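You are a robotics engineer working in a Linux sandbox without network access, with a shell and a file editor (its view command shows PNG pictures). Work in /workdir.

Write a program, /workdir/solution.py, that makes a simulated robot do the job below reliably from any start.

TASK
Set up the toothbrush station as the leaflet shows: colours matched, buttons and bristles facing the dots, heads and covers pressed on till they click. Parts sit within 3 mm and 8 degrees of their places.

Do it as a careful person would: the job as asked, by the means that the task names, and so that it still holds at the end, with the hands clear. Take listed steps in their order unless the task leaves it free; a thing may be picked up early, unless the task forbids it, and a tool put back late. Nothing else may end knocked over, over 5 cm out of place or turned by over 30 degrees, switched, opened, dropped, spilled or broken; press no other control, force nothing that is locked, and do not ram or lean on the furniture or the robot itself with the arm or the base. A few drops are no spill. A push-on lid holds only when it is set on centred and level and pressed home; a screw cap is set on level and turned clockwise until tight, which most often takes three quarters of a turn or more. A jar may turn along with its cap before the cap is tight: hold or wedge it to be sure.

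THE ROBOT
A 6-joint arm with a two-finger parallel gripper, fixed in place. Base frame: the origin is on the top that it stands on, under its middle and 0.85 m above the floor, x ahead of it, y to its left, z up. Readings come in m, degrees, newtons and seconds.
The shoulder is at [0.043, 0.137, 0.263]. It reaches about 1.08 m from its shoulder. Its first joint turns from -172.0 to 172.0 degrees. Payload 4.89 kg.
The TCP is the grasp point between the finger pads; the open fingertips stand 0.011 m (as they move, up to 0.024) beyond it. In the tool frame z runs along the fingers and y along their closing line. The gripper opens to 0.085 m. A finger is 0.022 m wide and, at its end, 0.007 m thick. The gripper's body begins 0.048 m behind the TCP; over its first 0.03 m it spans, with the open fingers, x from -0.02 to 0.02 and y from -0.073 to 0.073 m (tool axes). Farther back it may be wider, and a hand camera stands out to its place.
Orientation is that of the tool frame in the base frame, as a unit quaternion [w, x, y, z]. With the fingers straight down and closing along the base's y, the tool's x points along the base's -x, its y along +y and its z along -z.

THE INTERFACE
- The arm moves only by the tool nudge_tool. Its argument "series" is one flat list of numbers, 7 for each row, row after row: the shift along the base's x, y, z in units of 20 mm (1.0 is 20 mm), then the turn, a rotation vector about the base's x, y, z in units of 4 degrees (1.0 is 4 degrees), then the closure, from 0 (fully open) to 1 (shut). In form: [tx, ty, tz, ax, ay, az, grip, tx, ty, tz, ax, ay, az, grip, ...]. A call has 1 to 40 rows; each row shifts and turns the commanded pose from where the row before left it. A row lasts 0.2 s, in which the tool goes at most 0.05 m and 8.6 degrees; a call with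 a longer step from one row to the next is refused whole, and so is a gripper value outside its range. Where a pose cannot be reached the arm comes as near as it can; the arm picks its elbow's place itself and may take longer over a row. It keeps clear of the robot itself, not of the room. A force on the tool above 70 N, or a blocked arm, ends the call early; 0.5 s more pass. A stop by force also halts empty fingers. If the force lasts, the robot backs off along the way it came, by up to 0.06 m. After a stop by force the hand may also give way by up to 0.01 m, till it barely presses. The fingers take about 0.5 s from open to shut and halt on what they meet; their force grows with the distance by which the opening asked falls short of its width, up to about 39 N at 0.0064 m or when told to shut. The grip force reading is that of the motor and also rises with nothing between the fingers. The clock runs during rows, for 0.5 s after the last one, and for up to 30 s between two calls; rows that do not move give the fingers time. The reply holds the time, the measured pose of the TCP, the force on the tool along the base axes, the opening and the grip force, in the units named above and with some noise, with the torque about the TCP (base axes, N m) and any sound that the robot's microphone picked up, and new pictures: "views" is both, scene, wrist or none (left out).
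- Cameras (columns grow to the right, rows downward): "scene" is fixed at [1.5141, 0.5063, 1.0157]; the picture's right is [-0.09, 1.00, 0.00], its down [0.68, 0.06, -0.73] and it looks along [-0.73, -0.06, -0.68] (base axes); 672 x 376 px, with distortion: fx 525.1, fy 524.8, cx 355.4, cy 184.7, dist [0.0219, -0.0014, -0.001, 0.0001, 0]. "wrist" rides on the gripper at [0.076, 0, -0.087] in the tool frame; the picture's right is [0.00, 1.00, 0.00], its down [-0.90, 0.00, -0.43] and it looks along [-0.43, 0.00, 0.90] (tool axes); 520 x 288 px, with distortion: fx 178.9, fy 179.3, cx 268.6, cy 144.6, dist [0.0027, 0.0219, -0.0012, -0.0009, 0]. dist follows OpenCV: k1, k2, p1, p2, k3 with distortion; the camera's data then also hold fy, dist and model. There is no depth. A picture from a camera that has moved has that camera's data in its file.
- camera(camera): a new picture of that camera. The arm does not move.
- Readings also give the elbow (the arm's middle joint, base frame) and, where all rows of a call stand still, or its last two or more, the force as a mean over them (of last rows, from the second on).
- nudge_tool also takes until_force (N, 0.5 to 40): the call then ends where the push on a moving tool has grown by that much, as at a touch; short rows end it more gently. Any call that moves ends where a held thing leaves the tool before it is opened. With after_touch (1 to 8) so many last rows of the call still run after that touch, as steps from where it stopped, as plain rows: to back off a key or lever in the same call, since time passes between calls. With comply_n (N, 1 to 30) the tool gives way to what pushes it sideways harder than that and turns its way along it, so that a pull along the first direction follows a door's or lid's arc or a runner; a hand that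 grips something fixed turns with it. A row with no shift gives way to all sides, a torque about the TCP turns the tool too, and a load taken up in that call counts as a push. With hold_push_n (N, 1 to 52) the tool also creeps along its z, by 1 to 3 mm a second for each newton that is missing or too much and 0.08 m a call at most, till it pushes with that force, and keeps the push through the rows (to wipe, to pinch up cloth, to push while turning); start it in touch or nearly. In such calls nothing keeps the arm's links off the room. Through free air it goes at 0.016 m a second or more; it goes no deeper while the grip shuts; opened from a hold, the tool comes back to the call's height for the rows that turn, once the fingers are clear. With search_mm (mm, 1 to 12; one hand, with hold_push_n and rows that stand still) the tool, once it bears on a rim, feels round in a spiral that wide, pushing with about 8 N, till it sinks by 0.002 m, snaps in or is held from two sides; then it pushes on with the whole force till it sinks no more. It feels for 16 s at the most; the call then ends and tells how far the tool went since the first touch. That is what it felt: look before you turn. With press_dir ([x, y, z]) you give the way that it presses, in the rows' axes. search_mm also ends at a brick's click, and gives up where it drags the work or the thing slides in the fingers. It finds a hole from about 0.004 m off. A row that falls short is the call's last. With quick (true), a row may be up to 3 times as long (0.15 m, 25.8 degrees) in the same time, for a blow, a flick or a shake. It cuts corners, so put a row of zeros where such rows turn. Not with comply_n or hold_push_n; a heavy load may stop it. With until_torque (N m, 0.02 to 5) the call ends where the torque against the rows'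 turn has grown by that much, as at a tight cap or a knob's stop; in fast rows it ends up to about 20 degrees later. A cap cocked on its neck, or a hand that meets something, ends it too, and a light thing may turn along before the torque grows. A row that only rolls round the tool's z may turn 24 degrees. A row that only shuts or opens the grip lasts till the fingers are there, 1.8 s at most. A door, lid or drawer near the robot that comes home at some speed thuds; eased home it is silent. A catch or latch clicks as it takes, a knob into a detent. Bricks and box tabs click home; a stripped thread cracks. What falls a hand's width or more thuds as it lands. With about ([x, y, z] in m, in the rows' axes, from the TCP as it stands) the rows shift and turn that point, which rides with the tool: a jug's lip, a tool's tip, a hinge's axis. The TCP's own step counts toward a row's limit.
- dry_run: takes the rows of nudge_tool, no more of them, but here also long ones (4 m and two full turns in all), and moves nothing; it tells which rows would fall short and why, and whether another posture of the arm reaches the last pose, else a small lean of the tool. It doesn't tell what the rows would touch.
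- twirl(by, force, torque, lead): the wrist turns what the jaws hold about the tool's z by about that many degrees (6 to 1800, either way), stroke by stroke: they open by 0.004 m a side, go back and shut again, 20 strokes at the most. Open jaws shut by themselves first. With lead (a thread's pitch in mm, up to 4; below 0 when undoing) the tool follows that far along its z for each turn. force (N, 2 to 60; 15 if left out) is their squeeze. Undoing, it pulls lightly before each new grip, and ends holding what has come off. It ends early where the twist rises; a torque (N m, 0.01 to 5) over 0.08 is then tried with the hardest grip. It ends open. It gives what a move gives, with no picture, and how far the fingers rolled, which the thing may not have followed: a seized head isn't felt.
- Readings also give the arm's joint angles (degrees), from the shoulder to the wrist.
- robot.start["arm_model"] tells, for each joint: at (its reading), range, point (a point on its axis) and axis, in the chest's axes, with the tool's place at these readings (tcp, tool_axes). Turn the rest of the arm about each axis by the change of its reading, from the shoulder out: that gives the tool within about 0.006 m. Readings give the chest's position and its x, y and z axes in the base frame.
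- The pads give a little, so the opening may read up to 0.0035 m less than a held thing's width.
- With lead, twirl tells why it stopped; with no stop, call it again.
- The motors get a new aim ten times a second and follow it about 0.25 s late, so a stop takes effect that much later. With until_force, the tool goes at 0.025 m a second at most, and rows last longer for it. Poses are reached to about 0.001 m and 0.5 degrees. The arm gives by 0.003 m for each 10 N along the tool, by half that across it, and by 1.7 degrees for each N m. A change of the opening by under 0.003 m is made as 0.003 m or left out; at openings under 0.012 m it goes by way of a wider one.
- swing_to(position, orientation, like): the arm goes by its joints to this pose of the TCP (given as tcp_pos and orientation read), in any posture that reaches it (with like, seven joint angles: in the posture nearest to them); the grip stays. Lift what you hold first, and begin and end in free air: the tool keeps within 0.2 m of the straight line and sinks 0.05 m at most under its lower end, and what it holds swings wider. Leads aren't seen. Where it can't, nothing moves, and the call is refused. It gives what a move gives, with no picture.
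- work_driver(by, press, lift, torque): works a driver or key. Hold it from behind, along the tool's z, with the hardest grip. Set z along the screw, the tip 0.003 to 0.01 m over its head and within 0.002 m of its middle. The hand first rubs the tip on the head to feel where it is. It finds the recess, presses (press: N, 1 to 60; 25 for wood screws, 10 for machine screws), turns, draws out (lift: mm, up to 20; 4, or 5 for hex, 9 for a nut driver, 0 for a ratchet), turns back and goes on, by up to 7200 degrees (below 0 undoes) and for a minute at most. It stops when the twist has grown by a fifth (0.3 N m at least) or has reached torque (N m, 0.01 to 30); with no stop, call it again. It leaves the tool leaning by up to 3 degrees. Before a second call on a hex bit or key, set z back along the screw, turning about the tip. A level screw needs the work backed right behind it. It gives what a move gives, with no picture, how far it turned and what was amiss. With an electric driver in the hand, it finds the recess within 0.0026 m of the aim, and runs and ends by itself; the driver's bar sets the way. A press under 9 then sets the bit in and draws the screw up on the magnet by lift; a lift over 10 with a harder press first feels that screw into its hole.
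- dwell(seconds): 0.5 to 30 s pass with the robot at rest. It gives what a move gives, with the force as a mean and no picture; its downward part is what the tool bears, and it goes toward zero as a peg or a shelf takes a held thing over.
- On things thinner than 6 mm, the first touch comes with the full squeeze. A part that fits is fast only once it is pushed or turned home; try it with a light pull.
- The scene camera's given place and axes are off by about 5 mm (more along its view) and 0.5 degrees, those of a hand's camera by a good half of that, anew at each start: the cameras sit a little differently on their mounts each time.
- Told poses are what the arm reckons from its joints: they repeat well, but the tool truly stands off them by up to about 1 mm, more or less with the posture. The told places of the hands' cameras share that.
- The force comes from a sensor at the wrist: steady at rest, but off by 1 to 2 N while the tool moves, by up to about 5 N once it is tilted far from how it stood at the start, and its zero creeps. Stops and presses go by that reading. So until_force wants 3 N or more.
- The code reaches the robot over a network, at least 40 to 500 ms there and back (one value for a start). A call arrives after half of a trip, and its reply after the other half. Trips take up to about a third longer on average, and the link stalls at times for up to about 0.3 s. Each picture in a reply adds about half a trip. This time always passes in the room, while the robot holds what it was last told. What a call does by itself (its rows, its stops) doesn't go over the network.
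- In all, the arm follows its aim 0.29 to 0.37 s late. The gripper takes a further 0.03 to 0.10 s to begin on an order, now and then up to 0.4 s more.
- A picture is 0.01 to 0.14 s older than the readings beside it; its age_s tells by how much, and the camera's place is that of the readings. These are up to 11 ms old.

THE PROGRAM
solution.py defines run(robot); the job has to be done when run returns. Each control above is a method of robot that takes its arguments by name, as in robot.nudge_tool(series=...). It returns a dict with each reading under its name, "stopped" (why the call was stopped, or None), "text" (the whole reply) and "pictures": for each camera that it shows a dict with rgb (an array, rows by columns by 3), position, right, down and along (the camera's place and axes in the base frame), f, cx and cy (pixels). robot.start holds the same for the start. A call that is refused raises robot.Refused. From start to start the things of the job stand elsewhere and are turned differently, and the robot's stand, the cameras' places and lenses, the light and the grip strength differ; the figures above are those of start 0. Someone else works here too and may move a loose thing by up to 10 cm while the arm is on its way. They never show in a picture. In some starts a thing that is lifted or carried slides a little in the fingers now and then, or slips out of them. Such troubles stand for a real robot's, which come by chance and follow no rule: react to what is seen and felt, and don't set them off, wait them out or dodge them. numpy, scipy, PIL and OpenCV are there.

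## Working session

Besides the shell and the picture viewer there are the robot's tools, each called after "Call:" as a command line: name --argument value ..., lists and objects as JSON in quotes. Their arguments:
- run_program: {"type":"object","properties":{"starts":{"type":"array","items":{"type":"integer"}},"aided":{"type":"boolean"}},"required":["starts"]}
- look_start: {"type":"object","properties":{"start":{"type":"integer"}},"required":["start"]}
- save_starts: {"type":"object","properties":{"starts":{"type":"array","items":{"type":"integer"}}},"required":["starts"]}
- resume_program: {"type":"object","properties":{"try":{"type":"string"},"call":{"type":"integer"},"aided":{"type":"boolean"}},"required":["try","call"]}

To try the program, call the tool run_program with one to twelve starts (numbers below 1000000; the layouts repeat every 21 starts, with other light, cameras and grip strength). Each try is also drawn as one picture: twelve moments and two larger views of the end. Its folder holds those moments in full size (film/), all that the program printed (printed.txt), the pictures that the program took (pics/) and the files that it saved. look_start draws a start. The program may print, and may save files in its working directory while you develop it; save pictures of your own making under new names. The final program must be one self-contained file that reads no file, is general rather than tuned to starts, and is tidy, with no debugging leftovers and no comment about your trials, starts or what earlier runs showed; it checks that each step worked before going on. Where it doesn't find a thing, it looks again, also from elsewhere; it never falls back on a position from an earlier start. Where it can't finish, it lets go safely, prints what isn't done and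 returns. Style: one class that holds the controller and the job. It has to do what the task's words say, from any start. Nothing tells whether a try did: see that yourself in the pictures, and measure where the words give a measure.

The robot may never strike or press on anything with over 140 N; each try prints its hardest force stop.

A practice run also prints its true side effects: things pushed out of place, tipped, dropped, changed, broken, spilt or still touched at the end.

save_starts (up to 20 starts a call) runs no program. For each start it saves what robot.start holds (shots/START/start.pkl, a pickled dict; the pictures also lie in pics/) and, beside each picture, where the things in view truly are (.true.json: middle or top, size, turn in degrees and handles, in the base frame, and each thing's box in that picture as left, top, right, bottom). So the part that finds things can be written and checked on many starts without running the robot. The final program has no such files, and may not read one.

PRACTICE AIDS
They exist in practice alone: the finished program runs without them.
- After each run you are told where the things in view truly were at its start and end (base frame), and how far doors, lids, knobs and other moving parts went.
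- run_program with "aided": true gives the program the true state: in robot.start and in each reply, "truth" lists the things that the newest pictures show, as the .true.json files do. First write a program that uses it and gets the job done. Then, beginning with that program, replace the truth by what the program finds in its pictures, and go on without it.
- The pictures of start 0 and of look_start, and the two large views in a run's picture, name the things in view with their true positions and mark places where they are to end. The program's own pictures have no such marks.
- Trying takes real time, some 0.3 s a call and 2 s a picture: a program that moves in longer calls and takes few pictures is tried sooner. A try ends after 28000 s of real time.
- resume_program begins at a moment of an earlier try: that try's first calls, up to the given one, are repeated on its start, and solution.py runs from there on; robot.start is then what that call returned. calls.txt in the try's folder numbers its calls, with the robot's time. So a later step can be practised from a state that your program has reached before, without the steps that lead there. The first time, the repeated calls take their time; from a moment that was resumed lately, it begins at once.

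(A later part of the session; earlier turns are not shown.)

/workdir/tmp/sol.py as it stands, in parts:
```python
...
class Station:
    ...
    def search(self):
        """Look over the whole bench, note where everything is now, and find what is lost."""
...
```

Call:
run_program --starts '[84,86,90,92,94,97,100,101,103,81,89,96]' --aided true

```text
start 84: the program ran to its end; ended at 1468 s after 639 calls; force stops 0; side effects: none; picture: runs/025_start84/film.png
truly, at the start (base frame, m): toothbrush dock middle [0.494, 0.452, 0.024], turned 54.0 degrees; bamboo deck plate middle [0.721, 0.605, 0.021], turned 45.0 degrees; blue toothbrush handle middle [0.254, 0.282, 0.076], turned 49.0 degrees; blue name ring middle [0.391, 0.256, 0.01], turned 49.0 degrees; pink toothbrush handle middle [0.3, 0.335, 0.076], turned 49.0 degrees; pink name ring middle [0.299, 0.15, 0.01], turned 49.0 degrees; green toothbrush handle middle [0.208, 0.229, 0.076], turned 49.0 degrees; green name ring middle [0.345, 0.203, 0.01], turned 49.0 degrees; white rinsing cup middle [0.766, 0.768, 0.049], turned 45.0 degrees; toothpaste tube with the red cap middle [0.839, 0.7, 0.068], turned 45.0 degrees; blue brush head middle [0.254, 0.19, 0.038], turned 49.0 degrees; clear head cover middle [0.592, 0.632, 0.03], turned 45.0 degrees; pink brush head middle [0.3, 0.242, 0.038], turned 49.0 degrees; clear head cover middle [0.627, 0.667, 0.03], turned 45.0 degrees; green brush head middle [0.346, 0.295, 0.038], turned 49.0 degrees; clear head cover middle [0.663, 0.702, 0.03], turned 45.0 degrees
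truly, at the end (base frame, m): toothbrush dock middle [0.494, 0.452, 0.024], turned 54.0 degrees; bamboo deck plate middle [0.495, 0.452, 0.037], turned 54.0 degrees; blue toothbrush handle middle [0.485, 0.381, 0.084], turned 56.0 degrees; blue name ring middle [0.485, 0.381, 0.13], turned 73.0 degrees; pink toothbrush handle middle [0.522, 0.431, 0.084], turned 54.0 degrees; pink name ring middle [0.521, 0.431, 0.13], turned 48.0 degrees; green toothbrush handle middle [0.559, 0.481, 0.084], turned 54.0 degrees; green name ring middle [0.559, 0.481, 0.13], turned 57.0 degrees; white rinsing cup middle [0.449, 0.436, 0.057], turned 67.0 degrees; toothpaste tube with the red cap middle [0.499, 0.504, 0.076], turned 54.0 degrees; blue brush head middle [0.485, 0.381, 0.166], turned 55.0 degrees; clear head cover middle [0.522, 0.431, 0.182], turned 42.0 degrees; pink brush head middle [0.522, 0.431, 0.166], turned 53.0 degrees; clear head cover middle [0.559, 0.481, 0.182], turned 51.0 degrees; green brush head middle [0.559, 0.481, 0.166], turned 54.0 degrees; clear head cover middle [0.485, 0.381, 0.182], turned -177.0 degrees
The toothbrush station is set up.
ppla 1.0/0 | ccup 0.8 | ttub 1.0/0 | bhan 0.7/2 | phan 0.7/0 | ghan 1.1/0 | brin 0.7 | prin 1.2 | grin 1.1 | bhea 0.7/1 | phea 0.7/-1 | ghea 1.1/0 | fcov 0.7 | scov 0.7 | tcov 1.1
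notes ['moved cover2', 'search first cover'] cpu 113

start 86: the program ran to its end; ended at 1456 s after 595 calls; force stops 0; side effects: none; picture: runs/025_start86/film.png
truly, at the start (base frame, m): toothbrush dock middle [0.691, -0.073, 0.024], turned -161.0 degrees; bamboo deck plate middle [0.943, -0.064, 0.021], turned -2.0 degrees; blue toothbrush handle middle [0.398, 0.019, 0.076], turned 1.0 degrees; blue name ring middle [0.47, -0.1, 0.01], turned 1.0 degrees; pink toothbrush handle middle [0.468, 0.02, 0.076], turned 1.0 degrees; pink name ring middle [0.33, -0.102, 0.01], turned 1.0 degrees; green toothbrush handle middle [0.328, 0.018, 0.076], turned 1.0 degrees; green name ring middle [0.4, -0.101, 0.01], turned 1.0 degrees; white rinsing cup middle [1.092, 0.016, 0.049], turned -2.0 degrees; toothpaste tube with the red cap middle [1.092, -0.084, 0.068], turned -2.0 degrees; blue brush head middle [0.329, -0.042, 0.038], turned 1.0 degrees; clear head cover middle [0.855, 0.043, 0.019], turned -91.0 degrees; pink brush head middle [0.399, -0.041, 0.038], turned 1.0 degrees; clear head cover middle [1.017, 0.047, 0.019], turned 171.0 degrees; green brush head middle [0.469, -0.04, 0.038], turned 1.0 degrees; clear head cover middle [0.973, 0.045, 0.03], turned -2.0 degrees
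truly, at the end (base frame, m): toothbrush dock middle [0.691, -0.073, 0.024], turned -161.0 degrees; bamboo deck plate middle [0.692, -0.073, 0.037], turned -162.0 degrees; blue toothbrush handle middle [0.738, -0.02, 0.084], turned -160.0 degrees; blue name ring middle [0.738, -0.02, 0.13], turned 15.0 degrees; pink toothbrush handle middle [0.679, -0.04, 0.084], turned -162.0 degrees; pink name ring middle [0.679, -0.04, 0.13], turned 2.0 degrees; green toothbrush handle middle [0.621, -0.06, 0.084], turned -162.0 degrees; green name ring middle [0.621, -0.06, 0.13], turned 11.0 degrees; white rinsing cup middle [0.738, -0.085, 0.057], turned 3.0 degrees; toothpaste tube with the red cap middle [0.656, -0.113, 0.076], turned -161.0 degrees; blue brush head middle [0.738, -0.02, 0.166], turned -162.0 degrees; clear head cover middle [0.68, -0.04, 0.182], turned -51.0 degrees; pink brush head middle [0.68, -0.04, 0.166], turned -162.0 degrees; clear head cover middle [0.621, -0.06, 0.182], turned -61.0 degrees; green brush head middle [0.621, -0.06, 0.166], turned -162.0 degrees; clear head cover middle [0.738, -0.02, 0.182], turned 97.0 degrees
The toothbrush station is set up.
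ppla 1.0/-1 | ccup 1.0 | ttub 1.5/0 | bhan 0.4/1 | phan 0.9/-1 | ghan 0.6/-1 | brin 0.4 | prin 0.9 | grin 0.6 | bhea 0.4/-1 | phea 0.4/-1 | ghea 0.6/-1 | fcov 0.4 | scov 0.4 | tcov 0.6
notes ['moved cover1', 'search first cover'] cpu 109

start 90: the program ran to its end; ended at 1583 s after 633 calls; force stops 0; side effects: none; picture: runs/025_start90/film.png
truly, at the start (base frame, m): toothbrush dock middle [0.665, -0.05, 0.024], turned -133.0 degrees; bamboo deck plate middle [0.925, -0.064, 0.021], turned 0.0 degrees; blue toothbrush handle middle [0.406, 0.028, 0.076], turned 0.0 degrees; blue name ring middle [0.476, -0.092, 0.01], turned 0.0 degrees; pink toothbrush handle middle [0.476, 0.028, 0.076], turned 0.0 degrees; pink name ring middle [0.336, -0.093, 0.01], turned 0.0 degrees; green toothbrush handle middle [0.336, 0.027, 0.076], turned 0.0 degrees; green name ring middle [0.406, -0.092, 0.01], turned 0.0 degrees; white rinsing cup middle [1.071, 0.021, 0.049], turned 0.0 degrees; toothpaste tube with the red cap middle [1.075, -0.079, 0.068], turned 0.0 degrees; blue brush head middle [0.336, -0.033, 0.038], turned 0.0 degrees; clear head cover middle [0.851, 0.045, 0.03], turned 0.0 degrees; pink brush head middle [0.406, -0.033, 0.038], turned 0.0 degrees; clear head cover middle [1.107, 0.095, 0.013], turned 177.0 degrees; green brush head middle [0.476, -0.032, 0.038], turned 0.0 degrees; clear head cover middle [0.948, 0.103, 0.013], turned 91.0 degrees
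truly, at the end (base frame, m): toothbrush dock middle [0.666, -0.05, 0.024], turned -133.0 degrees; bamboo deck plate middle [0.666, -0.049, 0.037], turned -133.0 degrees; blue toothbrush handle middle [0.683, 0.02, 0.084], turned -132.0 degrees; blue name ring middle [0.683, 0.02, 0.13], turned 31.0 degrees; pink toothbrush handle middle [0.64, -0.026, 0.084], turned -135.0 degrees; pink name ring middle [0.64, -0.026, 0.13], turned 13.0 degrees; green toothbrush handle middle [0.597, -0.07, 0.084], turned -133.0 degrees; green name ring middle [0.597, -0.07, 0.13], turned 19.0 degrees; white rinsing cup middle [0.714, -0.039, 0.057], turned 16.0 degrees; toothpaste tube with the red cap middle [0.654, -0.1, 0.076], turned -133.0 degrees; blue brush head middle [0.682, 0.02, 0.166], turned -134.0 degrees; clear head cover middle [0.683, 0.019, 0.182], turned -6.0 degrees; pink brush head middle [0.64, -0.025, 0.166], turned -135.0 degrees; clear head cover middle [0.598, -0.07, 0.182], turned -83.0 degrees; green brush head middle [0.597, -0.07, 0.166], turned -135.0 degrees; clear head cover middle [0.64, -0.026, 0.182], turned -166.0 degrees
Setback: the hand can't get at the third cover
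Setback: the hand met something on its way to the third cover
The toothbrush station is set up.
ppla 1.0/0 | ccup 0.8 | ttub 2.2/0 | bhan 1.1/1 | phan 0.9/-2 | ghan 2.3/0 | brin 1.1 | prin 0.9 | grin 2.3 | bhea 1.5/-1 | phea 1.7/-2 | ghea 2.3/-2 | fcov 0.1 | scov 0.9 | tcov 1.9
notes ['moved cover2', 'search second cover', "the hand can't get at the third cover", 'search ', 'the hand met something on its way to the third cover', 'search '] cpu 118

start 92: the program ran to its end; ended at 1294 s after 519 calls; force stops 0; side effects: none; picture: runs/025_start92/film.png
truly, at the start (base frame, m): toothbrush dock middle [0.707, -0.05, 0.024], turned -89.0 degrees; bamboo deck plate middle [0.946, -0.069, 0.021], turned 1.0 degrees; blue toothbrush handle middle [0.401, 0.014, 0.076], turned -4.0 degrees; blue name ring middle [0.462, -0.111, 0.01], turned -4.0 degrees; pink toothbrush handle middle [0.471, 0.009, 0.076], turned -4.0 degrees; pink name ring middle [0.323, -0.101, 0.01], turned -4.0 degrees; green toothbrush handle middle [0.331, 0.019, 0.076], turned -4.0 degrees; green name ring middle [0.392, -0.106, 0.01], turned -4.0 degrees; white rinsing cup middle [1.104, 0.006, 0.049], turned 176.0 degrees; toothpaste tube with the red cap middle [1.096, -0.083, 0.068], turned 1.0 degrees; blue brush head middle [0.327, -0.041, 0.038], turned -4.0 degrees; clear head cover middle [0.871, 0.04, 0.03], turned 1.0 degrees; pink brush head middle [0.397, -0.046, 0.038], turned -4.0 degrees; clear head cover middle [1.034, 0.094, 0.013], turned -179.0 degrees; green brush head middle [0.467, -0.051, 0.038], turned -4.0 degrees; clear head cover middle [0.971, 0.041, 0.03], turned 1.0 degrees
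truly, at the end (base frame, m): toothbrush dock middle [0.707, -0.05, 0.024], turned -89.0 degrees; bamboo deck plate middle [0.707, -0.051, 0.037], turned -89.0 degrees; blue toothbrush handle middle [0.67, 0.011, 0.084], turned -90.0 degrees; blue name ring middle [0.671, 0.011, 0.13], turned 50.0 degrees; pink toothbrush handle middle [0.673, -0.051, 0.084], turned -89.0 degrees; pink name ring middle [0.672, -0.051, 0.13], turned 9.0 degrees; green toothbrush handle middle [0.674, -0.113, 0.084], turned -88.0 degrees; green name ring middle [0.674, -0.113, 0.13], turned 83.0 degrees; white rinsing cup middle [0.734, -0.01, 0.057], turned -157.0 degrees; toothpaste tube with the red cap middle [0.734, -0.095, 0.076], turned -88.0 degrees; blue brush head middle [0.67, 0.011, 0.166], turned -91.0 degrees; clear head cover middle [0.673, -0.051, 0.182], turned -21.0 degrees; pink brush head middle [0.672, -0.051, 0.166], turned -90.0 degrees; clear head cover middle [0.67, 0.011, 0.182], turned -51.0 degrees; green brush head middle [0.674, -0.113, 0.166], turned -90.0 degrees; clear head cover middle [0.674, -0.113, 0.182], turned 0.0 degrees
The toothbrush station is set up.
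ppla 1.0/0 | ccup 0.5 | ttub 1.4/1 | bhan 1.5/-1 | phan 0.6/0 | ghan 0.6/1 | brin 0.6 | prin 0.6 | grin 0.6 | bhea 1.5/-2 | phea 0.6/-1 | ghea 0.6/-1 | fcov 1.5 | scov 0.6 | tcov 0.6
notes [] cpu 90

start 94: the program ran to its end; ended at 1367 s after 565 calls; force stops 0; side effects: none; picture: runs/025_start94/film.png
truly, at the start (base frame, m): toothbrush dock middle [0.66, -0.046, 0.024], turned 136.0 degrees; bamboo deck plate middle [0.915, -0.068, 0.021], turned -4.0 degrees; blue toothbrush handle middle [0.402, 0.023, 0.076], turned -6.0 degrees; blue name ring middle [0.459, -0.104, 0.01], turned -6.0 degrees; pink toothbrush handle middle [0.472, 0.015, 0.076], turned -6.0 degrees; pink name ring middle [0.32, -0.088, 0.01], turned -6.0 degrees; green toothbrush handle middle [0.333, 0.031, 0.076], turned -6.0 degrees; green name ring middle [0.389, -0.096, 0.01], turned -6.0 degrees; white rinsing cup middle [1.068, 0.004, 0.049], turned -4.0 degrees; toothpaste tube with the red cap middle [1.063, -0.096, 0.068], turned -4.0 degrees; blue brush head middle [0.326, -0.029, 0.038], turned -6.0 degrees; clear head cover middle [0.85, 0.046, 0.03], turned -4.0 degrees; pink brush head middle [0.396, -0.037, 0.038], turned -6.0 degrees; clear head cover middle [0.922, 0.038, 0.019], turned 173.0 degrees; green brush head middle [0.465, -0.045, 0.038], turned -6.0 degrees; clear head cover middle [0.975, 0.042, 0.019], turned 161.0 degrees
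truly, at the end (base frame, m): toothbrush dock middle [0.66, -0.046, 0.024], turned 136.0 degrees; bamboo deck plate middle [0.66, -0.046, 0.037], turned 136.0 degrees; blue toothbrush handle middle [0.729, -0.065, 0.084], turned 136.0 degrees; blue name ring middle [0.729, -0.064, 0.13], turned 1.0 degrees; pink toothbrush handle middle [0.684, -0.021, 0.084], turned 137.0 degrees; pink name ring middle [0.684, -0.02, 0.13], turned -6.0 degrees; green toothbrush handle middle [0.64, 0.022, 0.084], turned 132.0 degrees; green name ring middle [0.639, 0.022, 0.13], turned 21.0 degrees; white rinsing cup middle [0.671, -0.093, 0.057], turned 12.0 degrees; toothpaste tube with the red cap middle [0.609, -0.034, 0.076], turned 138.0 degrees; blue brush head middle [0.729, -0.064, 0.166], turned 137.0 degrees; clear head cover middle [0.729, -0.065, 0.182], turned -17.0 degrees; pink brush head middle [0.685, -0.02, 0.166], turned 137.0 degrees; clear head cover middle [0.64, 0.022, 0.182], turned -26.0 degrees; green brush head middle [0.64, 0.022, 0.166], turned 134.0 degrees; clear head cover middle [0.684, -0.021, 0.182], turned -72.0 degrees
The toothbrush station is set up.
ppla 0.0/0 | ccup 1.4 | ttub 0.7/2 | bhan 0.9/0 | phan 0.2/1 | ghan 0.6/-4 | brin 0.5 | prin 1.2 | grin 0.4 | bhea 0.5/1 | phea 1.6/1 | ghea 0.6/-2 | fcov 0.9 | scov 0.2 | tcov 0.6
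notes ['moved cover1'] cpu 106

start 97: the program ran to its end; ended at 1473 s after 634 calls; force stops 0; side effects: none; picture: runs/025_start97/film.png
truly, at the start (base frame, m): toothbrush dock middle [0.675, -0.018, 0.024], turned 14.0 degrees; bamboo deck plate middle [0.928, -0.08, 0.021], turned 1.0 degrees; blue toothbrush handle middle [0.399, 0.016, 0.076], turned -3.0 degrees; blue name ring middle [0.461, -0.108, 0.01], turned -3.0 degrees; pink toothbrush handle middle [0.469, 0.012, 0.076], turned -3.0 degrees; pink name ring middle [0.322, -0.099, 0.01], turned -3.0 degrees; green toothbrush handle middle [0.329, 0.021, 0.076], turned -3.0 degrees; green name ring middle [0.392, -0.103, 0.01], turned -3.0 degrees; white rinsing cup middle [1.074, 0.006, 0.049], turned 1.0 degrees; toothpaste tube with the red cap middle [1.083, -0.127, 0.068], turned 112.0 degrees; blue brush head middle [0.325, -0.04, 0.038], turned -3.0 degrees; clear head cover middle [0.855, 0.032, 0.019], turned -86.0 degrees; pink brush head middle [0.395, -0.044, 0.038], turned -3.0 degrees; clear head cover middle [1.013, 0.017, 0.019], turned -66.0 degrees; green brush head middle [0.465, -0.048, 0.038], turned -3.0 degrees; clear head cover middle [0.913, 0.034, 0.019], turned 56.0 degrees
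truly, at the end (base frame, m): toothbrush dock middle [0.675, -0.018, 0.024], turned 14.0 degrees; bamboo deck plate middle [0.675, -0.018, 0.037], turned 14.0 degrees; blue toothbrush handle middle [0.623, -0.067, 0.084], turned 15.0 degrees; blue name ring middle [0.623, -0.067, 0.13], turned 12.0 degrees; pink toothbrush handle middle [0.684, -0.052, 0.084], turned 15.0 degrees; pink name ring middle [0.684, -0.052, 0.13], turned 9.0 degrees; green toothbrush handle middle [0.745, -0.036, 0.084], turned 15.0 degrees; green name ring middle [0.744, -0.036, 0.13], turned -3.0 degrees; white rinsing cup middle [0.631, -0.002, 0.057], turned 44.0 degrees; toothpaste tube with the red cap middle [0.712, 0.018, 0.076], turned 15.0 degrees; blue brush head middle [0.623, -0.068, 0.166], turned 15.0 degrees; clear head cover middle [0.684, -0.052, 0.182], turned -93.0 degrees; pink brush head middle [0.684, -0.052, 0.166], turned 14.0 degrees; clear head cover middle [0.623, -0.067, 0.182], turned -136.0 degrees; green brush head middle [0.744, -0.037, 0.166], turned 14.0 degrees; clear head cover middle [0.744, -0.036, 0.182], turned -119.0 degrees
The toothbrush station is set up.
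ppla 0.0/0 | ccup 1.8 | ttub 1.6/1 | bhan 0.6/1 | phan 0.8/1 | ghan 1.6/1 | brin 0.6 | prin 0.8 | grin 0.7 | bhea 1.5/1 | phea 0.8/0 | ghea 0.7/0 | fcov 0.6 | scov 0.8 | tcov 0.7
notes [] cpu 114

start 100: the program ran to its end; ended at 1196 s after 550 calls; force stops 0; side effects: none; picture: runs/025_start100/film.png
truly, at the start (base frame, m): toothbrush dock middle [0.639, -0.053, 0.024], turned 105.0 degrees; bamboo deck plate middle [0.955, -0.063, 0.021], turned 1.0 degrees; blue toothbrush handle middle [0.418, 0.02, 0.076], turned 2.0 degrees; blue name ring middle [0.492, -0.097, 0.01], turned 2.0 degrees; pink toothbrush handle middle [0.488, 0.023, 0.076], turned 2.0 degrees; pink name ring middle [0.352, -0.102, 0.01], turned 2.0 degrees; green toothbrush handle middle [0.348, 0.018, 0.076], turned 2.0 degrees; green name ring middle [0.422, -0.1, 0.01], turned 2.0 degrees; white rinsing cup middle [1.116, 0.022, 0.049], turned -58.0 degrees; toothpaste tube with the red cap middle [1.106, -0.076, 0.068], turned 1.0 degrees; blue brush head middle [0.35, -0.042, 0.038], turned 2.0 degrees; clear head cover middle [0.88, 0.045, 0.03], turned 1.0 degrees; pink brush head middle [0.42, -0.04, 0.038], turned 2.0 degrees; clear head cover middle [0.93, 0.046, 0.03], turned 1.0 degrees; green brush head middle [0.49, -0.038, 0.038], turned 2.0 degrees; clear head cover middle [0.98, 0.047, 0.03], turned 1.0 degrees
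truly, at the end (base frame, m): toothbrush dock middle [0.639, -0.053, 0.024], turned 105.0 degrees; bamboo deck plate middle [0.638, -0.054, 0.037], turned 105.0 degrees; blue toothbrush handle middle [0.688, -0.104, 0.084], turned 104.0 degrees; blue name ring middle [0.688, -0.104, 0.13], turned 15.0 degrees; pink toothbrush handle middle [0.673, -0.043, 0.084], turned 102.0 degrees; pink name ring middle [0.673, -0.044, 0.13], turned 12.0 degrees; green toothbrush handle middle [0.655, 0.015, 0.084], turned 104.0 degrees; green name ring middle [0.656, 0.015, 0.13], turned 33.0 degrees; white rinsing cup middle [0.623, -0.1, 0.057], turned -49.0 degrees; toothpaste tube with the red cap middle [0.6, -0.018, 0.076], turned 105.0 degrees; blue brush head middle [0.689, -0.104, 0.166], turned 105.0 degrees; clear head cover middle [0.688, -0.104, 0.182], turned -11.0 degrees; pink brush head middle [0.673, -0.043, 0.166], turned 105.0 degrees; clear head cover middle [0.656, 0.015, 0.182], turned -10.0 degrees; green brush head middle [0.656, 0.015, 0.166], turned 105.0 degrees; clear head cover middle [0.673, -0.044, 0.182], turned -5.0 degrees
The toothbrush station is set up.
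ppla 1.4/0 | ccup 1.3 | ttub 1.6/0 | bhan 0.4/-1 | phan 1.3/-3 | ghan 1.5/-1 | brin 0.4 | prin 0.7 | grin 0.9 | bhea 0.6/0 | phea 1.3/0 | ghea 0.9/0 | fcov 0.4 | scov 0.7 | tcov 0.9
notes [] cpu 87

start 101: the program ran to its end; ended at 1365 s after 551 calls; force stops 0; side effects: none; picture: runs/025_start101/film.png
truly, at the start (base frame, m): toothbrush dock middle [0.476, 0.407, 0.024], turned 49.0 degrees; bamboo deck plate middle [0.692, 0.591, 0.021], turned 47.0 degrees; blue toothbrush handle middle [0.264, 0.282, 0.076], turned 42.0 degrees; blue name ring middle [0.397, 0.241, 0.01], turned 42.0 degrees; pink toothbrush handle middle [0.315, 0.329, 0.076], turned 42.0 degrees; pink name ring middle [0.293, 0.146, 0.01], turned 42.0 degrees; green toothbrush handle middle [0.212, 0.235, 0.076], turned 42.0 degrees; green name ring middle [0.345, 0.194, 0.01], turned 42.0 degrees; white rinsing cup middle [0.73, 0.756, 0.049], turned 47.0 degrees; toothpaste tube with the red cap middle [0.805, 0.691, 0.068], turned 47.0 degrees; blue brush head middle [0.253, 0.19, 0.038], turned 42.0 degrees; clear head cover middle [0.562, 0.612, 0.03], turned 47.0 degrees; pink brush head middle [0.305, 0.238, 0.038], turned 42.0 degrees; clear head cover middle [0.67, 0.712, 0.019], turned 63.0 degrees; green brush head middle [0.356, 0.285, 0.038], turned 42.0 degrees; clear head cover middle [0.629, 0.685, 0.03], turned 47.0 degrees
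truly, at the end (base frame, m): toothbrush dock middle [0.476, 0.407, 0.024], turned 49.0 degrees; bamboo deck plate middle [0.476, 0.408, 0.037], turned 49.0 degrees; blue toothbrush handle middle [0.46, 0.338, 0.084], turned 49.0 degrees; blue name ring middle [0.46, 0.338, 0.13], turned 57.0 degrees; pink toothbrush handle middle [0.502, 0.384, 0.084], turned 49.0 degrees; pink name ring middle [0.502, 0.384, 0.13], turned 46.0 degrees; green toothbrush handle middle [0.544, 0.431, 0.084], turned 50.0 degrees; green name ring middle [0.544, 0.431, 0.13], turned 56.0 degrees; white rinsing cup middle [0.429, 0.396, 0.057], turned 85.0 degrees; toothpaste tube with the red cap middle [0.485, 0.458, 0.076], turned 50.0 degrees; blue brush head middle [0.46, 0.338, 0.166], turned 49.0 degrees; clear head cover middle [0.544, 0.431, 0.182], turned 47.0 degrees; pink brush head middle [0.503, 0.384, 0.166], turned 48.0 degrees; clear head cover middle [0.502, 0.384, 0.182], turned -52.0 degrees; green brush head middle [0.544, 0.431, 0.166], turned 50.0 degrees; clear head cover middle [0.46, 0.338, 0.182], turned 40.0 degrees
The toothbrush station is set up.
ppla 1.0/0 | ccup 1.1 | ttub 1.0/1 | bhan 1.4/0 | phan 0.4/0 | ghan 1.3/1 | brin 1.4 | prin 0.4 | grin 1.3 | bhea 1.4/0 | phea 1.0/-1 | ghea 1.3/1 | fcov 1.4 | scov 0.4 | tcov 1.3
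notes ['moved cover1'] cpu 107

start 103: the program ran to its end; ended at 1236 s after 535 calls; force stops 0; side effects: none; picture: runs/025_start103/film.png
truly, at the start (base frame, m): toothbrush dock middle [0.664, -0.05, 0.024], turned -63.0 degrees; bamboo deck plate middle [0.956, -0.077, 0.021], turned 1.0 degrees; blue toothbrush handle middle [0.402, 0.017, 0.076], turned -2.0 degrees; blue name ring middle [0.468, -0.106, 0.01], turned -2.0 degrees; pink toothbrush handle middle [0.472, 0.014, 0.076], turned -2.0 degrees; pink name ring middle [0.328, -0.101, 0.01], turned -2.0 degrees; green toothbrush handle middle [0.332, 0.019, 0.076], turned -2.0 degrees; green name ring middle [0.398, -0.103, 0.01], turned -2.0 degrees; white rinsing cup middle [1.101, 0.01, 0.049], turned 1.0 degrees; toothpaste tube with the red cap middle [1.087, -0.062, 0.068], turned 98.0 degrees; blue brush head middle [0.33, -0.042, 0.038], turned -2.0 degrees; clear head cover middle [0.881, 0.031, 0.03], turned 1.0 degrees; pink brush head middle [0.4, -0.044, 0.038], turned -2.0 degrees; clear head cover middle [0.931, 0.032, 0.03], turned 1.0 degrees; green brush head middle [0.47, -0.046, 0.038], turned -2.0 degrees; clear head cover middle [0.981, 0.033, 0.03], turned 1.0 degrees
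truly, at the end (base frame, m): toothbrush dock middle [0.664, -0.05, 0.024], turned -63.0 degrees; bamboo deck plate middle [0.665, -0.05, 0.037], turned -63.0 degrees; blue toothbrush handle middle [0.606, -0.01, 0.084], turned -64.0 degrees; blue name ring middle [0.606, -0.01, 0.13], turned 24.0 degrees; pink toothbrush handle middle [0.633, -0.065, 0.084], turned -65.0 degrees; pink name ring middle [0.633, -0.066, 0.13], turned 16.0 degrees; green toothbrush handle middle [0.662, -0.12, 0.084], turned -63.0 degrees; green name ring middle [0.661, -0.121, 0.13], turned 6.0 degrees; white rinsing cup middle [0.671, -0.002, 0.057], turned 41.0 degrees; toothpaste tube with the red cap middle [0.709, -0.078, 0.076], turned -63.0 degrees; blue brush head middle [0.606, -0.01, 0.166], turned -64.0 degrees; clear head cover middle [0.633, -0.065, 0.182], turned -12.0 degrees; pink brush head middle [0.633, -0.066, 0.166], turned -64.0 degrees; clear head cover middle [0.606, -0.01, 0.182], turned -6.0 degrees; green brush head middle [0.661, -0.121, 0.166], turned -64.0 degrees; clear head cover middle [0.662, -0.12, 0.182], turned -13.0 degrees
The toothbrush station is set up.
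ppla 1.0/0 | ccup 0.7 | ttub 0.4/0 | bhan 1.0/-1 | phan 0.7/-2 | ghan 1.1/0 | brin 1.0 | prin 0.4 | grin 0.4 | bhea 1.0/-1 | phea 0.4/-1 | ghea 0.4/-1 | fcov 1.0 | scov 0.7 | tcov 1.1
notes ['moved tube', 'moved tube', 'search tube'] cpu 95

start 81: the program ran to its end; ended at 1917 s after 700 calls; force stops 2, the hardest at 147 N; side effects: none; picture: runs/025_start81/film.png
truly, at the start (base frame, m): toothbrush dock middle [0.687, -0.042, 0.024], turned -156.0 degrees; bamboo deck plate middle [0.948, -0.068, 0.021], turned 2.0 degrees; blue toothbrush handle middle [0.422, 0.017, 0.076], turned -1.0 degrees; blue name ring middle [0.49, -0.104, 0.01], turned -1.0 degrees; pink toothbrush handle middle [0.492, 0.016, 0.076], turned -1.0 degrees; pink name ring middle [0.35, -0.101, 0.01], turned -1.0 degrees; green toothbrush handle middle [0.352, 0.019, 0.076], turned -1.0 degrees; green name ring middle [0.42, -0.103, 0.01], turned -1.0 degrees; white rinsing cup middle [1.107, 0.011, 0.049], turned -30.0 degrees; toothpaste tube with the red cap middle [1.099, -0.078, 0.068], turned 2.0 degrees; blue brush head middle [0.351, -0.042, 0.038], turned -1.0 degrees; clear head cover middle [0.871, 0.038, 0.03], turned 2.0 degrees; pink brush head middle [0.421, -0.043, 0.038], turned -1.0 degrees; clear head cover middle [0.921, 0.04, 0.03], turned 2.0 degrees; green brush head middle [0.491, -0.044, 0.038], turned -1.0 degrees; clear head cover middle [0.986, 0.048, 0.019], turned -107.0 degrees
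truly, at the end (base frame, m): toothbrush dock middle [0.687, -0.042, 0.024], turned -156.0 degrees; bamboo deck plate middle [0.687, -0.041, 0.037], turned -156.0 degrees; blue toothbrush handle middle [0.73, 0.014, 0.084], turned -156.0 degrees; blue name ring middle [0.73, 0.014, 0.13], turned 22.0 degrees; pink toothbrush handle middle [0.896, 0.067, 0.012], turned -55.0 degrees; pink name ring middle [0.858, 0.04, 0.011], turned 126.0 degrees; green toothbrush handle middle [0.616, -0.035, 0.084], turned -158.0 degrees; green name ring middle [0.616, -0.035, 0.13], turned 19.0 degrees; white rinsing cup middle [0.737, -0.046, 0.06], turned -1.0 degrees; toothpaste tube with the red cap middle [0.656, -0.084, 0.076], turned -156.0 degrees; blue brush head middle [0.73, 0.014, 0.166], turned -156.0 degrees; clear head cover middle [0.963, 0.048, 0.03], turned 10.0 degrees; pink brush head middle [0.822, 0.016, 0.012], turned -56.0 degrees; clear head cover middle [1.012, 0.057, 0.03], turned 10.0 degrees; green brush head middle [0.491, -0.044, 0.038], turned -1.0 degrees; clear head cover middle [1.009, -0.005, 0.03], turned -124.0 degrees
Setback: the third cover is no longer where it was
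Setback: the arm was stopped on its way: the hand met something
Setback: the arm was stopped on its way: stopped in row 4: the force on the tool passed its limit at 76 N (the readings are from after the stop); the commanded pose is now the measured one
Setback: the arm was stopped on its way: stopped in row 6: the force on the tool passed its limit at 147 N (the readings are from after the stop); the commanded pose is now the measured one
Setback: the hand met something on its way to the pink head
Setback: the pink head is not in the hand
Setback: the hand met something on its way to the pink head
Setback: the hand met something on its way to the pink head
Setback: the hand met something on its way to the pink head
Stopped: too many tries at the pink head
Not done: pink head, green head, first cover, second cover, third cover, last check
ppla 1.0/0 | ccup 6.1 t9!! | ttub 1.8/0 | bhan 0.8/0 | phan 246.8/101 t91!! | ghan 0.8/-2 | brin 0.8 | prin 225.7 t91!! | grin 0.8 | bhea 0.8/0 | phea 215.9/100 t87!! | ghea 179.3/155!! | fcov 280.5!! | scov 332.6!! | tcov 387.7!!
notes ['moved cover2', 'the third cover is no longer where it was', 'search ', 'moved pink handle', 'moved pink ring', 'moved cup', 'moved pink handle', 'moved pink ring', 'ADRIFT', 'the arm was stopped on its way: the hand met something', 'the arm was stopped on its way: stopped in row 4: the force on the tool passed its limit a', 'the arm was stopped on its way: stopped in row 6: the force on the tool passed its limit a', 'search pink head', 'moved pink handle', 'moved pink ring', 'moved cup', 'moved pink handle', 'moved pink ring', 'moved pink handle', 'moved pink ring', 'moved cover2', 'moved cover1', 'moved cover0', 'moved pink handle', 'moved pink ring', 'search pink head', 'search first cover,second cover',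 'moved pink handle', 'moved pink ring', 'moved pink handle', 'moved pink ring', 'moved pink handle', 'moved pink ring', 'search pink head', 'the hand met something on its way to the pink head', 'search ', 'moved pink ring', 'the pink head is not in the hand', 'search ', 'moved pink ring', 'the hand met something on its way to the pink head', 'search ', 'the hand met something on its way to the pink head', 'search ', 'the hand met something on its way to the pink head', 'moved pink ring', 'moved pink head'] cpu 214

start 89: the program ran to its end; ended at 1455 s after 613 calls; force stops 0; side effects: none; picture: runs/025_start89/film.png
truly, at the start (base frame, m): toothbrush dock middle [0.457, -0.538, 0.024], turned -55.0 degrees; bamboo deck plate middle [0.623, -0.703, 0.021], turned -45.0 degrees; blue toothbrush handle middle [0.317, -0.285, 0.076], turned -42.0 degrees; blue name ring middle [0.29, -0.421, 0.01], turned -42.0 degrees; pink toothbrush handle middle [0.37, -0.331, 0.076], turned -42.0 degrees; pink name ring middle [0.185, -0.328, 0.01], turned -42.0 degrees; green toothbrush handle middle [0.265, -0.238, 0.076], turned -42.0 degrees; green name ring middle [0.238, -0.375, 0.01], turned -42.0 degrees; white rinsing cup middle [0.786, -0.748, 0.049], turned -45.0 degrees; toothpaste tube with the red cap middle [0.718, -0.821, 0.068], turned -45.0 degrees; blue brush head middle [0.225, -0.283, 0.038], turned -42.0 degrees; clear head cover middle [0.649, -0.574, 0.03], turned -45.0 degrees; pink brush head middle [0.277, -0.33, 0.038], turned -42.0 degrees; clear head cover middle [0.744, -0.694, 0.019], turned -122.0 degrees; green brush head middle [0.33, -0.376, 0.038], turned -42.0 degrees; clear head cover middle [0.708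, -0.624, 0.019], turned 126.0 degrees
truly, at the end (base frame, m): toothbrush dock middle [0.457, -0.538, 0.024], turned -55.0 degrees; bamboo deck plate middle [0.457, -0.538, 0.037], turned -55.0 degrees; blue toothbrush handle middle [0.393, -0.508, 0.084], turned -54.0 degrees; blue name ring middle [0.393, -0.507, 0.13], turned -2.0 degrees; pink toothbrush handle middle [0.429, -0.558, 0.084], turned -53.0 degrees; pink name ring middle [0.43, -0.558, 0.13], turned -7.0 degrees; green toothbrush handle middle [0.464, -0.608, 0.084], turned -53.0 degrees; green name ring middle [0.464, -0.608, 0.13], turned -23.0 degrees; white rinsing cup middle [0.457, -0.49, 0.057], turned -10.0 degrees; toothpaste tube with the red cap middle [0.505, -0.56, 0.076], turned -52.0 degrees; blue brush head middle [0.393, -0.508, 0.166], turned -54.0 degrees; clear head cover middle [0.393, -0.508, 0.182], turned -62.0 degrees; pink brush head middle [0.429, -0.558, 0.166], turned -54.0 degrees; clear head cover middle [0.43, -0.558, 0.182], turned -79.0 degrees; green brush head middle [0.464, -0.609, 0.166], turned -55.0 degrees; clear head cover middle [0.464, -0.609, 0.182], turned -154.0 degrees
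The toothbrush station is set up.
ppla 0.0/0 | ccup 0.7 | ttub 1.0/3 | bhan 1.0/1 | phan 0.3/2 | ghan 0.6/2 | brin 0.2 | prin 1.3 | grin 0.6 | bhea 1.0/1 | phea 0.3/1 | ghea 0.5/0 | fcov 1.0 | scov 1.3 | tcov 0.5
notes ['moved cover1', 'moved cup', 'ADRIFT', 'moved cup', 'search cup', 'ADRIFT'] cpu 133

start 96: the program ran to its end; ended at 1108 s after 525 calls; force stops 0; side effects: none; picture: runs/025_start96/film.png
truly, at the start (base frame, m): toothbrush dock middle [0.685, 0.004, 0.024], turned -109.0 degrees; bamboo deck plate middle [0.939, -0.027, 0.021], turned -1.0 degrees; blue toothbrush handle middle [0.408, 0.081, 0.076], turned 2.0 degrees; blue name ring middle [0.483, -0.036, 0.01], turned 2.0 degrees; pink toothbrush handle middle [0.478, 0.084, 0.076], turned 2.0 degrees; pink name ring middle [0.343, -0.042, 0.01], turned 2.0 degrees; green toothbrush handle middle [0.338, 0.078, 0.076], turned 2.0 degrees; green name ring middle [0.413, -0.039, 0.01], turned 2.0 degrees; white rinsing cup middle [1.087, 0.055, 0.049], turned -1.0 degrees; toothpaste tube with the red cap middle [1.089, -0.045, 0.068], turned -1.0 degrees; blue brush head middle [0.34, 0.018, 0.038], turned 2.0 degrees; clear head cover middle [0.868, 0.083, 0.03], turned -1.0 degrees; pink brush head middle [0.41, 0.02, 0.038], turned 2.0 degrees; clear head cover middle [1.102, 0.158, 0.013], turned 94.0 degrees; green brush head middle [0.48, 0.023, 0.038], turned 2.0 degrees; clear head cover middle [0.968, 0.082, 0.03], turned -1.0 degrees
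truly, at the end (base frame, m): toothbrush dock middle [0.685, 0.004, 0.024], turned -109.0 degrees; bamboo deck plate middle [0.686, 0.004, 0.037], turned -109.0 degrees; blue toothbrush handle middle [0.672, 0.074, 0.084], turned -107.0 degrees; blue name ring middle [0.672, 0.075, 0.13], turned 12.0 degrees; pink toothbrush handle middle [0.652, 0.016, 0.084], turned -110.0 degrees; pink name ring middle [0.652, 0.016, 0.13], turned 12.0 degrees; green toothbrush handle middle [0.634, -0.043, 0.084], turned -109.0 degrees; green name ring middle [0.633, -0.043, 0.13], turned 9.0 degrees; white rinsing cup middle [0.725, 0.033, 0.057], turned 22.0 degrees; toothpaste tube with the red cap middle [0.697, -0.047, 0.076], turned -107.0 degrees; blue brush head middle [0.672, 0.074, 0.166], turned -108.0 degrees; clear head cover middle [0.634, -0.044, 0.182], turned -3.0 degrees; pink brush head middle [0.652, 0.016, 0.166], turned -109.0 degrees; clear head cover middle [0.672, 0.074, 0.182], turned 108.0 degrees; green brush head middle [0.633, -0.043, 0.166], turned -109.0 degrees; clear head cover middle [0.652, 0.016, 0.182], turned -5.0 degrees
The toothbrush station is set up.
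ppla 1.0/0 | ccup 1.0 | ttub 0.8/2 | bhan 0.6/2 | phan 0.9/-1 | ghan 1.8/0 | brin 1.3 | prin 0.9 | grin 0.9 | bhea 0.6/1 | phea 0.9/0 | ghea 0.9/0 | fcov 0.6 | scov 0.9 | tcov 1.9
notes [] cpu 90
```

```bash
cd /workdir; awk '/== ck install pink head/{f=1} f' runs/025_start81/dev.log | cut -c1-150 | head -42
```

```text
[393 970s] == ck install pink head
[399 984s] examine pink handle 2 share 0.73 n228 err[ 0.8 -0.4 -0.3] y-1 t0/0
[405 998s] locate pink head 3 share 0.84 n325 margin 0.33 err[ 0.2 -0.3 -0. ] y1 t0/0
[405 998s] take pink head 9.5 0.015 (0.014, 0, False)
[408 1008s] examine pink head 4 share 0.81 n454 err[ 0.3 -0.3  0. ] y1 t0/0
[415 1023s] load pink head kept err[-0.1 -0.1 -0.2] y1 t0/0 | fit err[ 0.  -0.4 -0.2] y1 t0/0 share 0.76 n116
[415 1023s]   gap 0.0133 46.8
[417 1031s] load pink head kept err[1.3 0.1 0.6] y0 t1/1 | fit err[ 0.9 -0.6  0.7] y-0 t1/1 share 0.72 n116
[420 1038s] touch pink head 14.1
[421 1041s] push 42 [] z157.9 [-1.03, 1.62, 25.16] 
[422 1044s] push 52 [] z157.9 [-3.29, 3.08, 50.25] 
[423 1047s] push 2 [] z158.2 [0.16, 0.91, 8.97] 
[426 1057s] !!! MOVED pink handle [673. -11.  84.] -> [679. -28. 129.] -97.0 76
[426 1057s] !!! MOVED pink ring [673. -11. 130.] -> [651.   7. 140.] 63.0 76
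[426 1057s] !!! MOVED cup [736. -51.  57.] -> [741. -52.  60.] -2.0 11
[428 1062s] !!! MOVED pink handle [679. -28. 129.] -> [673. -11. 144.] -102.0 35
[428 1062s] !!! MOVED pink ring [651.   7. 140.] -> [673.  16. 182.] 71.0 35
[428 1062s] examine pink handle 2 share 0.04 n181 err[ -0.3  -1.3 -60.3] y-57 t0/35
[429 1067s] ADRIFT [ 2.7 -0.9 17.9]
[429 1067s] SETBACK the arm was stopped on its way: the hand met something []
[430 1068s] SETBACK the arm was stopped on its way: stopped in row 4: the force on the tool passed its limit at 76 N (the readings are from after the 
[431 1070s] SETBACK the arm was stopped on its way: stopped in row 6: the force on the tool passed its limit at 147 N (the readings are from after the
[434 1076s] search {'pink head'}
[437 1082s] !!! MOVED pink handle [673. -11. 144.] -> [ 710. -129.   12.] 124.0 91
[437 1082s] !!! MOVED pink ring [673.  16. 182.] -> [ 671. -155.   10.] -56.0 91
[437 1082s] !!! MOVED cup [740. -52.  60.] -> [737. -46.  60.] -1.0 10
[443 1098s] detect pink head None
[443 1098s] detect pink head (np.float64(0.86), 274, 'err[-0.3 -0.7 -0.1] y-2 t86/87')
[447 1118s] examine pink handle 2 share 0.02 n232 err[-38.6 116.   71.7] y77 t0/91
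[451 1128s] locate plate 2 share 0.68 n288 margin 0.25 err[-0.5 -0.6  0.1] y-0 t0/0
[455 1138s] locate pink head 2 share 0.84 n255 margin 0.10 err[-0.3 -0.7 -0.4] y-1 t86/87
[455 1138s] take pink head 1.0 0.015 (0.014, 36, True)
[458 1162s] examine pink head 3 share 0.83 n342 err[-0.3 -0.7 -0.1] y-1 t86/87
[465 1176s] !!! MOVED pink handle [ 710. -129.   12.] -> [ 707. -132.   41.] 116.0 70
[465 1176s] !!! MOVED pink ring [ 671. -155.   10.] -> [ 671. -156.   56.] -65.0 70
[465 1176s] load pink head kept err[-0.1 -0.8 -2.9] y6 t86/76 | fit err[-0.2 -0.9 -3.2] y6 t86/76 share 0.26 n43
[465 1176s]   gap 0.0136 46.9
[467 1183s] !!! MOVED pink handle [ 707. -132.   41.] -> [862.  12.  32.] 59.0 73
[467 1183s] !!! MOVED pink ring [ 671. -156.   56.] -> [824.  34.  45.] -122.0 73
[467 1183s] !!! MOVED cover2 [910. -21.  30.] -> [963.  49.  30.] 10.0 0
[467 1183s] !!! MOVED cover1 [921.  40.  30.] -> [1012.   57.   30.] 10.0 0
[467 1183s] !!! MOVED cover0 [871.  38.  30.] -> [1009.   -5.   30.] -125.0 0
```

```bash
cd /workdir && grep -E "^(41[6-9]|42[0-9]|43[0-4])\b" runs/025_start81/calls.log | cut -c1-260; echo; grep -h "push" runs/02[45]_*/dev.log | grep -v "push 2 " | sed 's/.*push/push/' | awk '{print $2, ($3=="[]"?"none":"snap")}' | sort | uniq -c; grep -h -B1 -A2 "push [0-9]* \[\]" runs/02[145]_*/dev.log | cut -c1-110 | head -60
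```

```text
416 1030.7 32  [0.6739, -0.0117, 0.2023] F [-0.2, 0.6, 0.1] [-0.02, 0.6, 0.1] g 0.0133 46.7  
417 cam
418 1033.6 7 {'until_force': 6} [0.6742, -0.0117, 0.1871] F [0.7, 0.1, -0.2] [0.44, 0.34, -0.38] g 0.0133 46.5  
419 1035.8 6 {'until_force': 6} [0.6743, -0.0116, 0.1873] F [0.3, 0.1, -0.6] [0.37, 0.06, -0.57] g 0.0133 46.7  
420 1037.7 9 {'until_force': 4} [0.6744, -0.0116, 0.1776] F [0.2, 0.5, 1.5]  g 0.0133 47.2 stopped in row 5: the force on the tool changed by as much as was aske 
421 1040.6 10 {'hold_push_n': 42, 'press_dir': [0, 0, -1]} [0.6767, -0.0119, 0.1579] F [-2.0, 2.3, 37.9] [-1.03, 1.62, 25.16] g 0.0133 46.7  
422 1043.6 10 {'hold_push_n': 52, 'press_dir': [0, 0, -1]} [0.6778, -0.0121, 0.1579] F [-3.5, 3.5, 51.3] [-3.29, 3.08, 50.25] g 0.0133 46.7  
423 1046.6 10 {'hold_push_n': 2, 'press_dir': [0, 0, -1]} [0.6744, -0.0121, 0.1582] F [0.8, 0.4, 0.3] [0.16, 0.91, 8.97] g 0.0133 46.7  
424 1050.0 12  [0.6741, -0.0119, 0.2025] F [-0.6, 0.6, -0.9] [-0.54, 0.61, -0.7] g 0.0133 46.9  
425 1057.2 30  [0.6327, 0.0279, 0.1557] F [-0.4, -1.3, 4.5] [-0.72, -1.51, 4.66] g 0.0136 47.0  
426 cam
427 1062.1 16  [0.6734, 0.0297, 0.2117] F [1.1, -0.2, -1.5] [1.01, 0.09, -1.43] g 0.0133 46.3  
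428 cam
429 1066.8 15  [0.7051, -0.0668, 0.1863] F [-4.2, 3.6, 38.6] [-4.71, 3.91, 37.55] g 0.0133 46.8  
430 1068.4 14  [0.7452, -0.0768, 0.1844] F [-1.5, -1.5, 3.2]  g 0.0133 46.6 stopped in row 4: the force on the tool passed its limit at 76 N (the  ['stops so far: 1, the hardest at 76 N']
431 1070.4 13  [0.8278, -0.0834, 0.1415] F [-0.4, -0.1, -0.8]  g 0.0 37.9 stopped in row 6: the force on the tool passed its limit at 147 N (the ['stops so far: 2, the hardest at 147 N']
432 1072.0 2  [0.828, -0.0833, 0.1419] F [-0.4, -0.2, -0.7] [-0.35, -0.15, -0.62] g 0.0279 0.1  ['heard: thud', 'stops so far: 2, the hardest at 147 N']
433 1074.5 3 {'until_force': 10} [0.8282, -0.0833, 0.1821] F [-0.7, -0.4, -0.6]  g 0.0279 0.0  ['stops so far: 2, the hardest at 147 N']
434 1076.3 2  [0.8282, -0.0833, 0.182] F [-0.9, -0.6, -0.5] [-0.71, -0.39, -0.53] g 0.0847 0.0  ['stops so far: 2, the hardest at 147 N']

      1 26 none
     65 26 snap
      1 42 none
     68 42 snap
      1 52 none
[509 1303s] touch first cover -0.2
[510 1306s] push 26 [] z203.4 [-0.99, 0.26, 22.46] 
[511 1309s] push 42 ['heard: snap'] z197.5 [-1.57, 0.4, 37.44] 
[512 1312s] push 2 ['heard: snap'] z197.7 [0.75, -0.2, 7.42] 
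--
[420 1038s] touch pink head 14.1
[421 1041s] push 42 [] z157.9 [-1.03, 1.62, 25.16] 
[422 1044s] push 52 [] z157.9 [-3.29, 3.08, 50.25] 
[423 1047s] push 2 [] z158.2 [0.16, 0.91, 8.97] 
[426 1057s] !!! MOVED pink handle [673. -11.  84.] -> [679. -28. 129.] -97.0 76
[426 1057s] !!! MOVED pink ring [673. -11. 130.] -> [651.   7. 140.] 63.0 76
--
[533 1306s] touch second cover 0.8
[534 1308s] push 26 [] z205.8 [-0.73, 0.28, 22.51] 
[535 1311s] push 42 ['heard: snap'] z198.2 [-1.29, 0.31, 36.74] 
[536 1314s] push 2 ['heard: snap'] z198.7 [0.98, -0.62, 6.81] 
```

```bash
cd /workdir; grep -nE -B3 -A3 "ADRIFT|MOVED cup" runs/025_start89/dev.log | cut -c1-150 | head -50; echo; grep -E -B2 -A4 "MOVED tube" runs/025_start103/dev.log | cut -c1-150; echo;  grep -E -B6 -A3 "SETBACK" runs/025_start90/dev.log | cut -c1-150
```

```text
33-[55 144s] locate plate 2 share 0.99 n285 margin 0.61 err[ 0.8 -1.   0.1] y0 t0/0
34-[55 144s] off seat plate 0.7mm 0.1deg
35-[55 144s] == ck install cup
36:[57 150s] !!! MOVED cup [ 786. -748.   49.] -> [ 723. -757.   49.] -43.0 0
37:[58 154s] ADRIFT [-1.3  0.3  2.7]
38:[60 156s] !!! MOVED cup [ 723. -757.   49.] -> [ 719. -761.   49.] -43.0 1
39-[60 156s] locate cup 2 share 0.39 n248 margin 0.06 err[59.9 10.8  0. ] t0/1
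40-[60 156s] search {'cup'}
41:[66 172s] ADRIFT [ 0.5 -0.  -3.2]
42-[70 179s] detect cup (np.float64(0.71), 392, 'err[-0.6  0.2  0. ] t0/0')
43-[74 192s] locate cup 2 share 0.62 n304 margin 0.20 err[-0.3 -0.1  0. ] t0/0
44-[74 192s] take cup 9.5 0.066 (0.014, 45, False)

[56 152s] off seat plate 0.8mm 0.1deg
[56 152s] == ck install cup
[60 162s] !!! MOVED tube [1087.  -62.   68.] -> [1098.  -67.   69.] 85.0 12
[60 162s] locate cup 2 share 0.66 n303 margin 0.21 err[-1.   0.5 -0. ] t0/0
[60 162s] take cup 9.5 0.066 (0.014, 45, False)
[63 168s] !!! MOVED tube [1098.  -67.   69.] -> [1088.  -57.   68.] 76.0 0
[63 168s] examine cup 3 share 0.73 n452 err[ 0.4  0.6 -1. ] t0/0
[70 182s] load cup kept err[-1.5  0.5  0.2] t0/0 | fit err[-1.1  0.5  0.2] t1/0 share 0.51 n89
[70 182s]   gap 0.0559 40.3
[72 189s] load cup kept err[-1.8 -0.6  0.7] t0/0 | fit err[-1.4 -0.5  0.8] t1/0 share 0.57 n89

[175 450s] load second cover kept err[-0.8 -0.2 -0.1] t90/90 | fit err[-0.1 -0.3  0.2] t90/90 share 0.62 n69
[175 450s]   gap 0.0245 42.5
[177 457s] load second cover kept err[-0.1  0.   0.8] t0/2 | fit err[-0.4 -0.   0.1] t3/2 share 0.90 n70
[188 481s] locate second cover 2 share 0.79 n110 margin 0.34 err[-0.6  0.2 -0.5] t0/0
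[188 481s] == ck stand_up third cover
[192 491s] locate third cover 2 share 0.99 n139 margin 0.36 err[-0.3 -0.  -0.9] t88/90
[192 491s] SETBACK the hand can't get at the third cover []
[194 498s] search set()
[207 536s] locate third cover 2 share 0.91 n140 margin 0.38 err[-0.4  0.1  0.4] t89/90
[207 536s] take third cover -3.0 0.032 (0.014, 55, True)
[210 544s] examine third cover 3 share 0.90 n210 err[-0.5 -0.   0. ] t89/90
[213 552s] SETBACK the hand met something on its way to the third cover []
[216 558s] search set()
[225 577s] examine rack 4 share 0.45 n207 
[229 593s] locate third cover 2 share 0.94 n142 margin 0.25 err[-0.1  0.   0.1] t89/90
```

```bash
cd /workdir && grep -E "found (tube|cup)" runs/025_start103/dev.log; grep -E "^(5[6-9]|6[0-3])\b" runs/025_start103/calls.log | cut -c1-200; grep -E "^(5[6-9]|6[0-3])\b" runs/025_start89/calls.log | cut -c1-200; grep -h "found" runs/02[145]_*/dev.log | python -c "
import sys,re,numpy as np,collections
R=collections.defaultdict(list)
for l in sys.stdin:
    m=re.search(r'found (.*?) err\[(.*?)\](?: y(-?\d+))? t(\d+)/(\d+)',l)
    if m:
        e=np.array(m.group(2).split(),float); y=abs(int(m.group(3) or 0)); k=m.group(1).split()[-1]
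        R[k].append((np.linalg.norm(e[:2]),abs(e[2]),min(y,180-y),abs(abs(int(m.group(4))-90)-abs(int(m.group(5))-90))))
for k,v in R.items():
    v=np.array(v); print(k,len(v),'xy',np.percentile(v[:,0],[50,90,100]).round(1),'z',v[:,1].max(),'yaw',np.percentile(v[:,2],[50,90,100]),'tilt',v[:,3].max())
"
```

```text
[25 88s]   found cup err[-0.5  0.7 -0. ] t0/0
[25 88s]   found tube err[-12.6 -48.7 -47.1] y83 t92/0
56 cam
57 158.2 26  [1.0645, 0.0105, 0.131] F [-0.9, -0.8, 1.1] [-0.75, -0.67, 1.02] g 0.0853 0.1  
58 cam
59 161.7 12  [1.0607, -0.0296, 0.1194] F [1.5, 0.6, 2.2] [1.19, 0.49, 2.25] g 0.0853 0.1  
60 cam
61 163.9 2  [1.0607, -0.0296, 0.1194] F [1.1, 0.4, 2.3] [1.15, 0.38, 2.19] g 0.0692 0.1  
62 167.9 15  [1.0499, 0.008, 0.1217] F [-0.3, -0.2, 1.3] [-0.39, -0.1, 1.27] g 0.0692 0.1  
63 cam
56 149.9 23  [0.7587, -0.7223, 0.1314] F [-1.9, 1.7, -0.8] [-1.58, 1.79, -0.82] g 0.0851 0.1  
57 cam
58 154.2 15  [0.7136, -0.7308, 0.1049] F [-3.6, 3.6, 4.3] [-3.37, 3.4, 3.89] g 0.0851 1.2  
59 156.0 5 {'until_force': 8} [0.716, -0.731, 0.0999] F [-2.1, 4.0, 0.5] [-2.82, 3.52, 2.55] g 0.0851 0.1  
60 cam
61 159.7 11  [0.7159, -0.731, 0.2596] F [-2.0, 3.5, -1.5] [-2.47, 3.53, -1.29] g 0.0851 0.0  
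62 163.0 12  [0.6504, -0.704, 0.2232] F [-0.2, 0.8, -1.0] [-0.53, 0.87, -0.73] g 0.0851 0.0  
63 cam
dock 35 xy [0.8 1.1 1.4] z 0.5 yaw [0. 0. 1.] tilt 0.0
plate 35 xy [0.9 1.5 1.8] z 0.4 yaw [0. 0. 1.] tilt 0.0
handle 105 xy [1.2 2.2 5.3] z 1.9 yaw [2. 3. 5.] tilt 1.0
cup 35 xy [  0.9   2.3 864.2] z 22.7 yaw [0. 0. 0.] tilt 86.0
tube 35 xy [ 1.   2.3 50.3] z 47.1 yaw [ 1.  2. 83.] tilt 88.0
ring 105 xy [  1.1   2.2 158.2] z 6.0 yaw [0. 0. 0.] tilt 89.0
head 105 xy [  1.2   2.2 102.1] z 0.1 yaw [ 3.  6. 29.] tilt 1.0
cover 105 xy [ 1.5  2.9 10.3] z 4.2 yaw [0. 0. 0.] tilt 8.0
```

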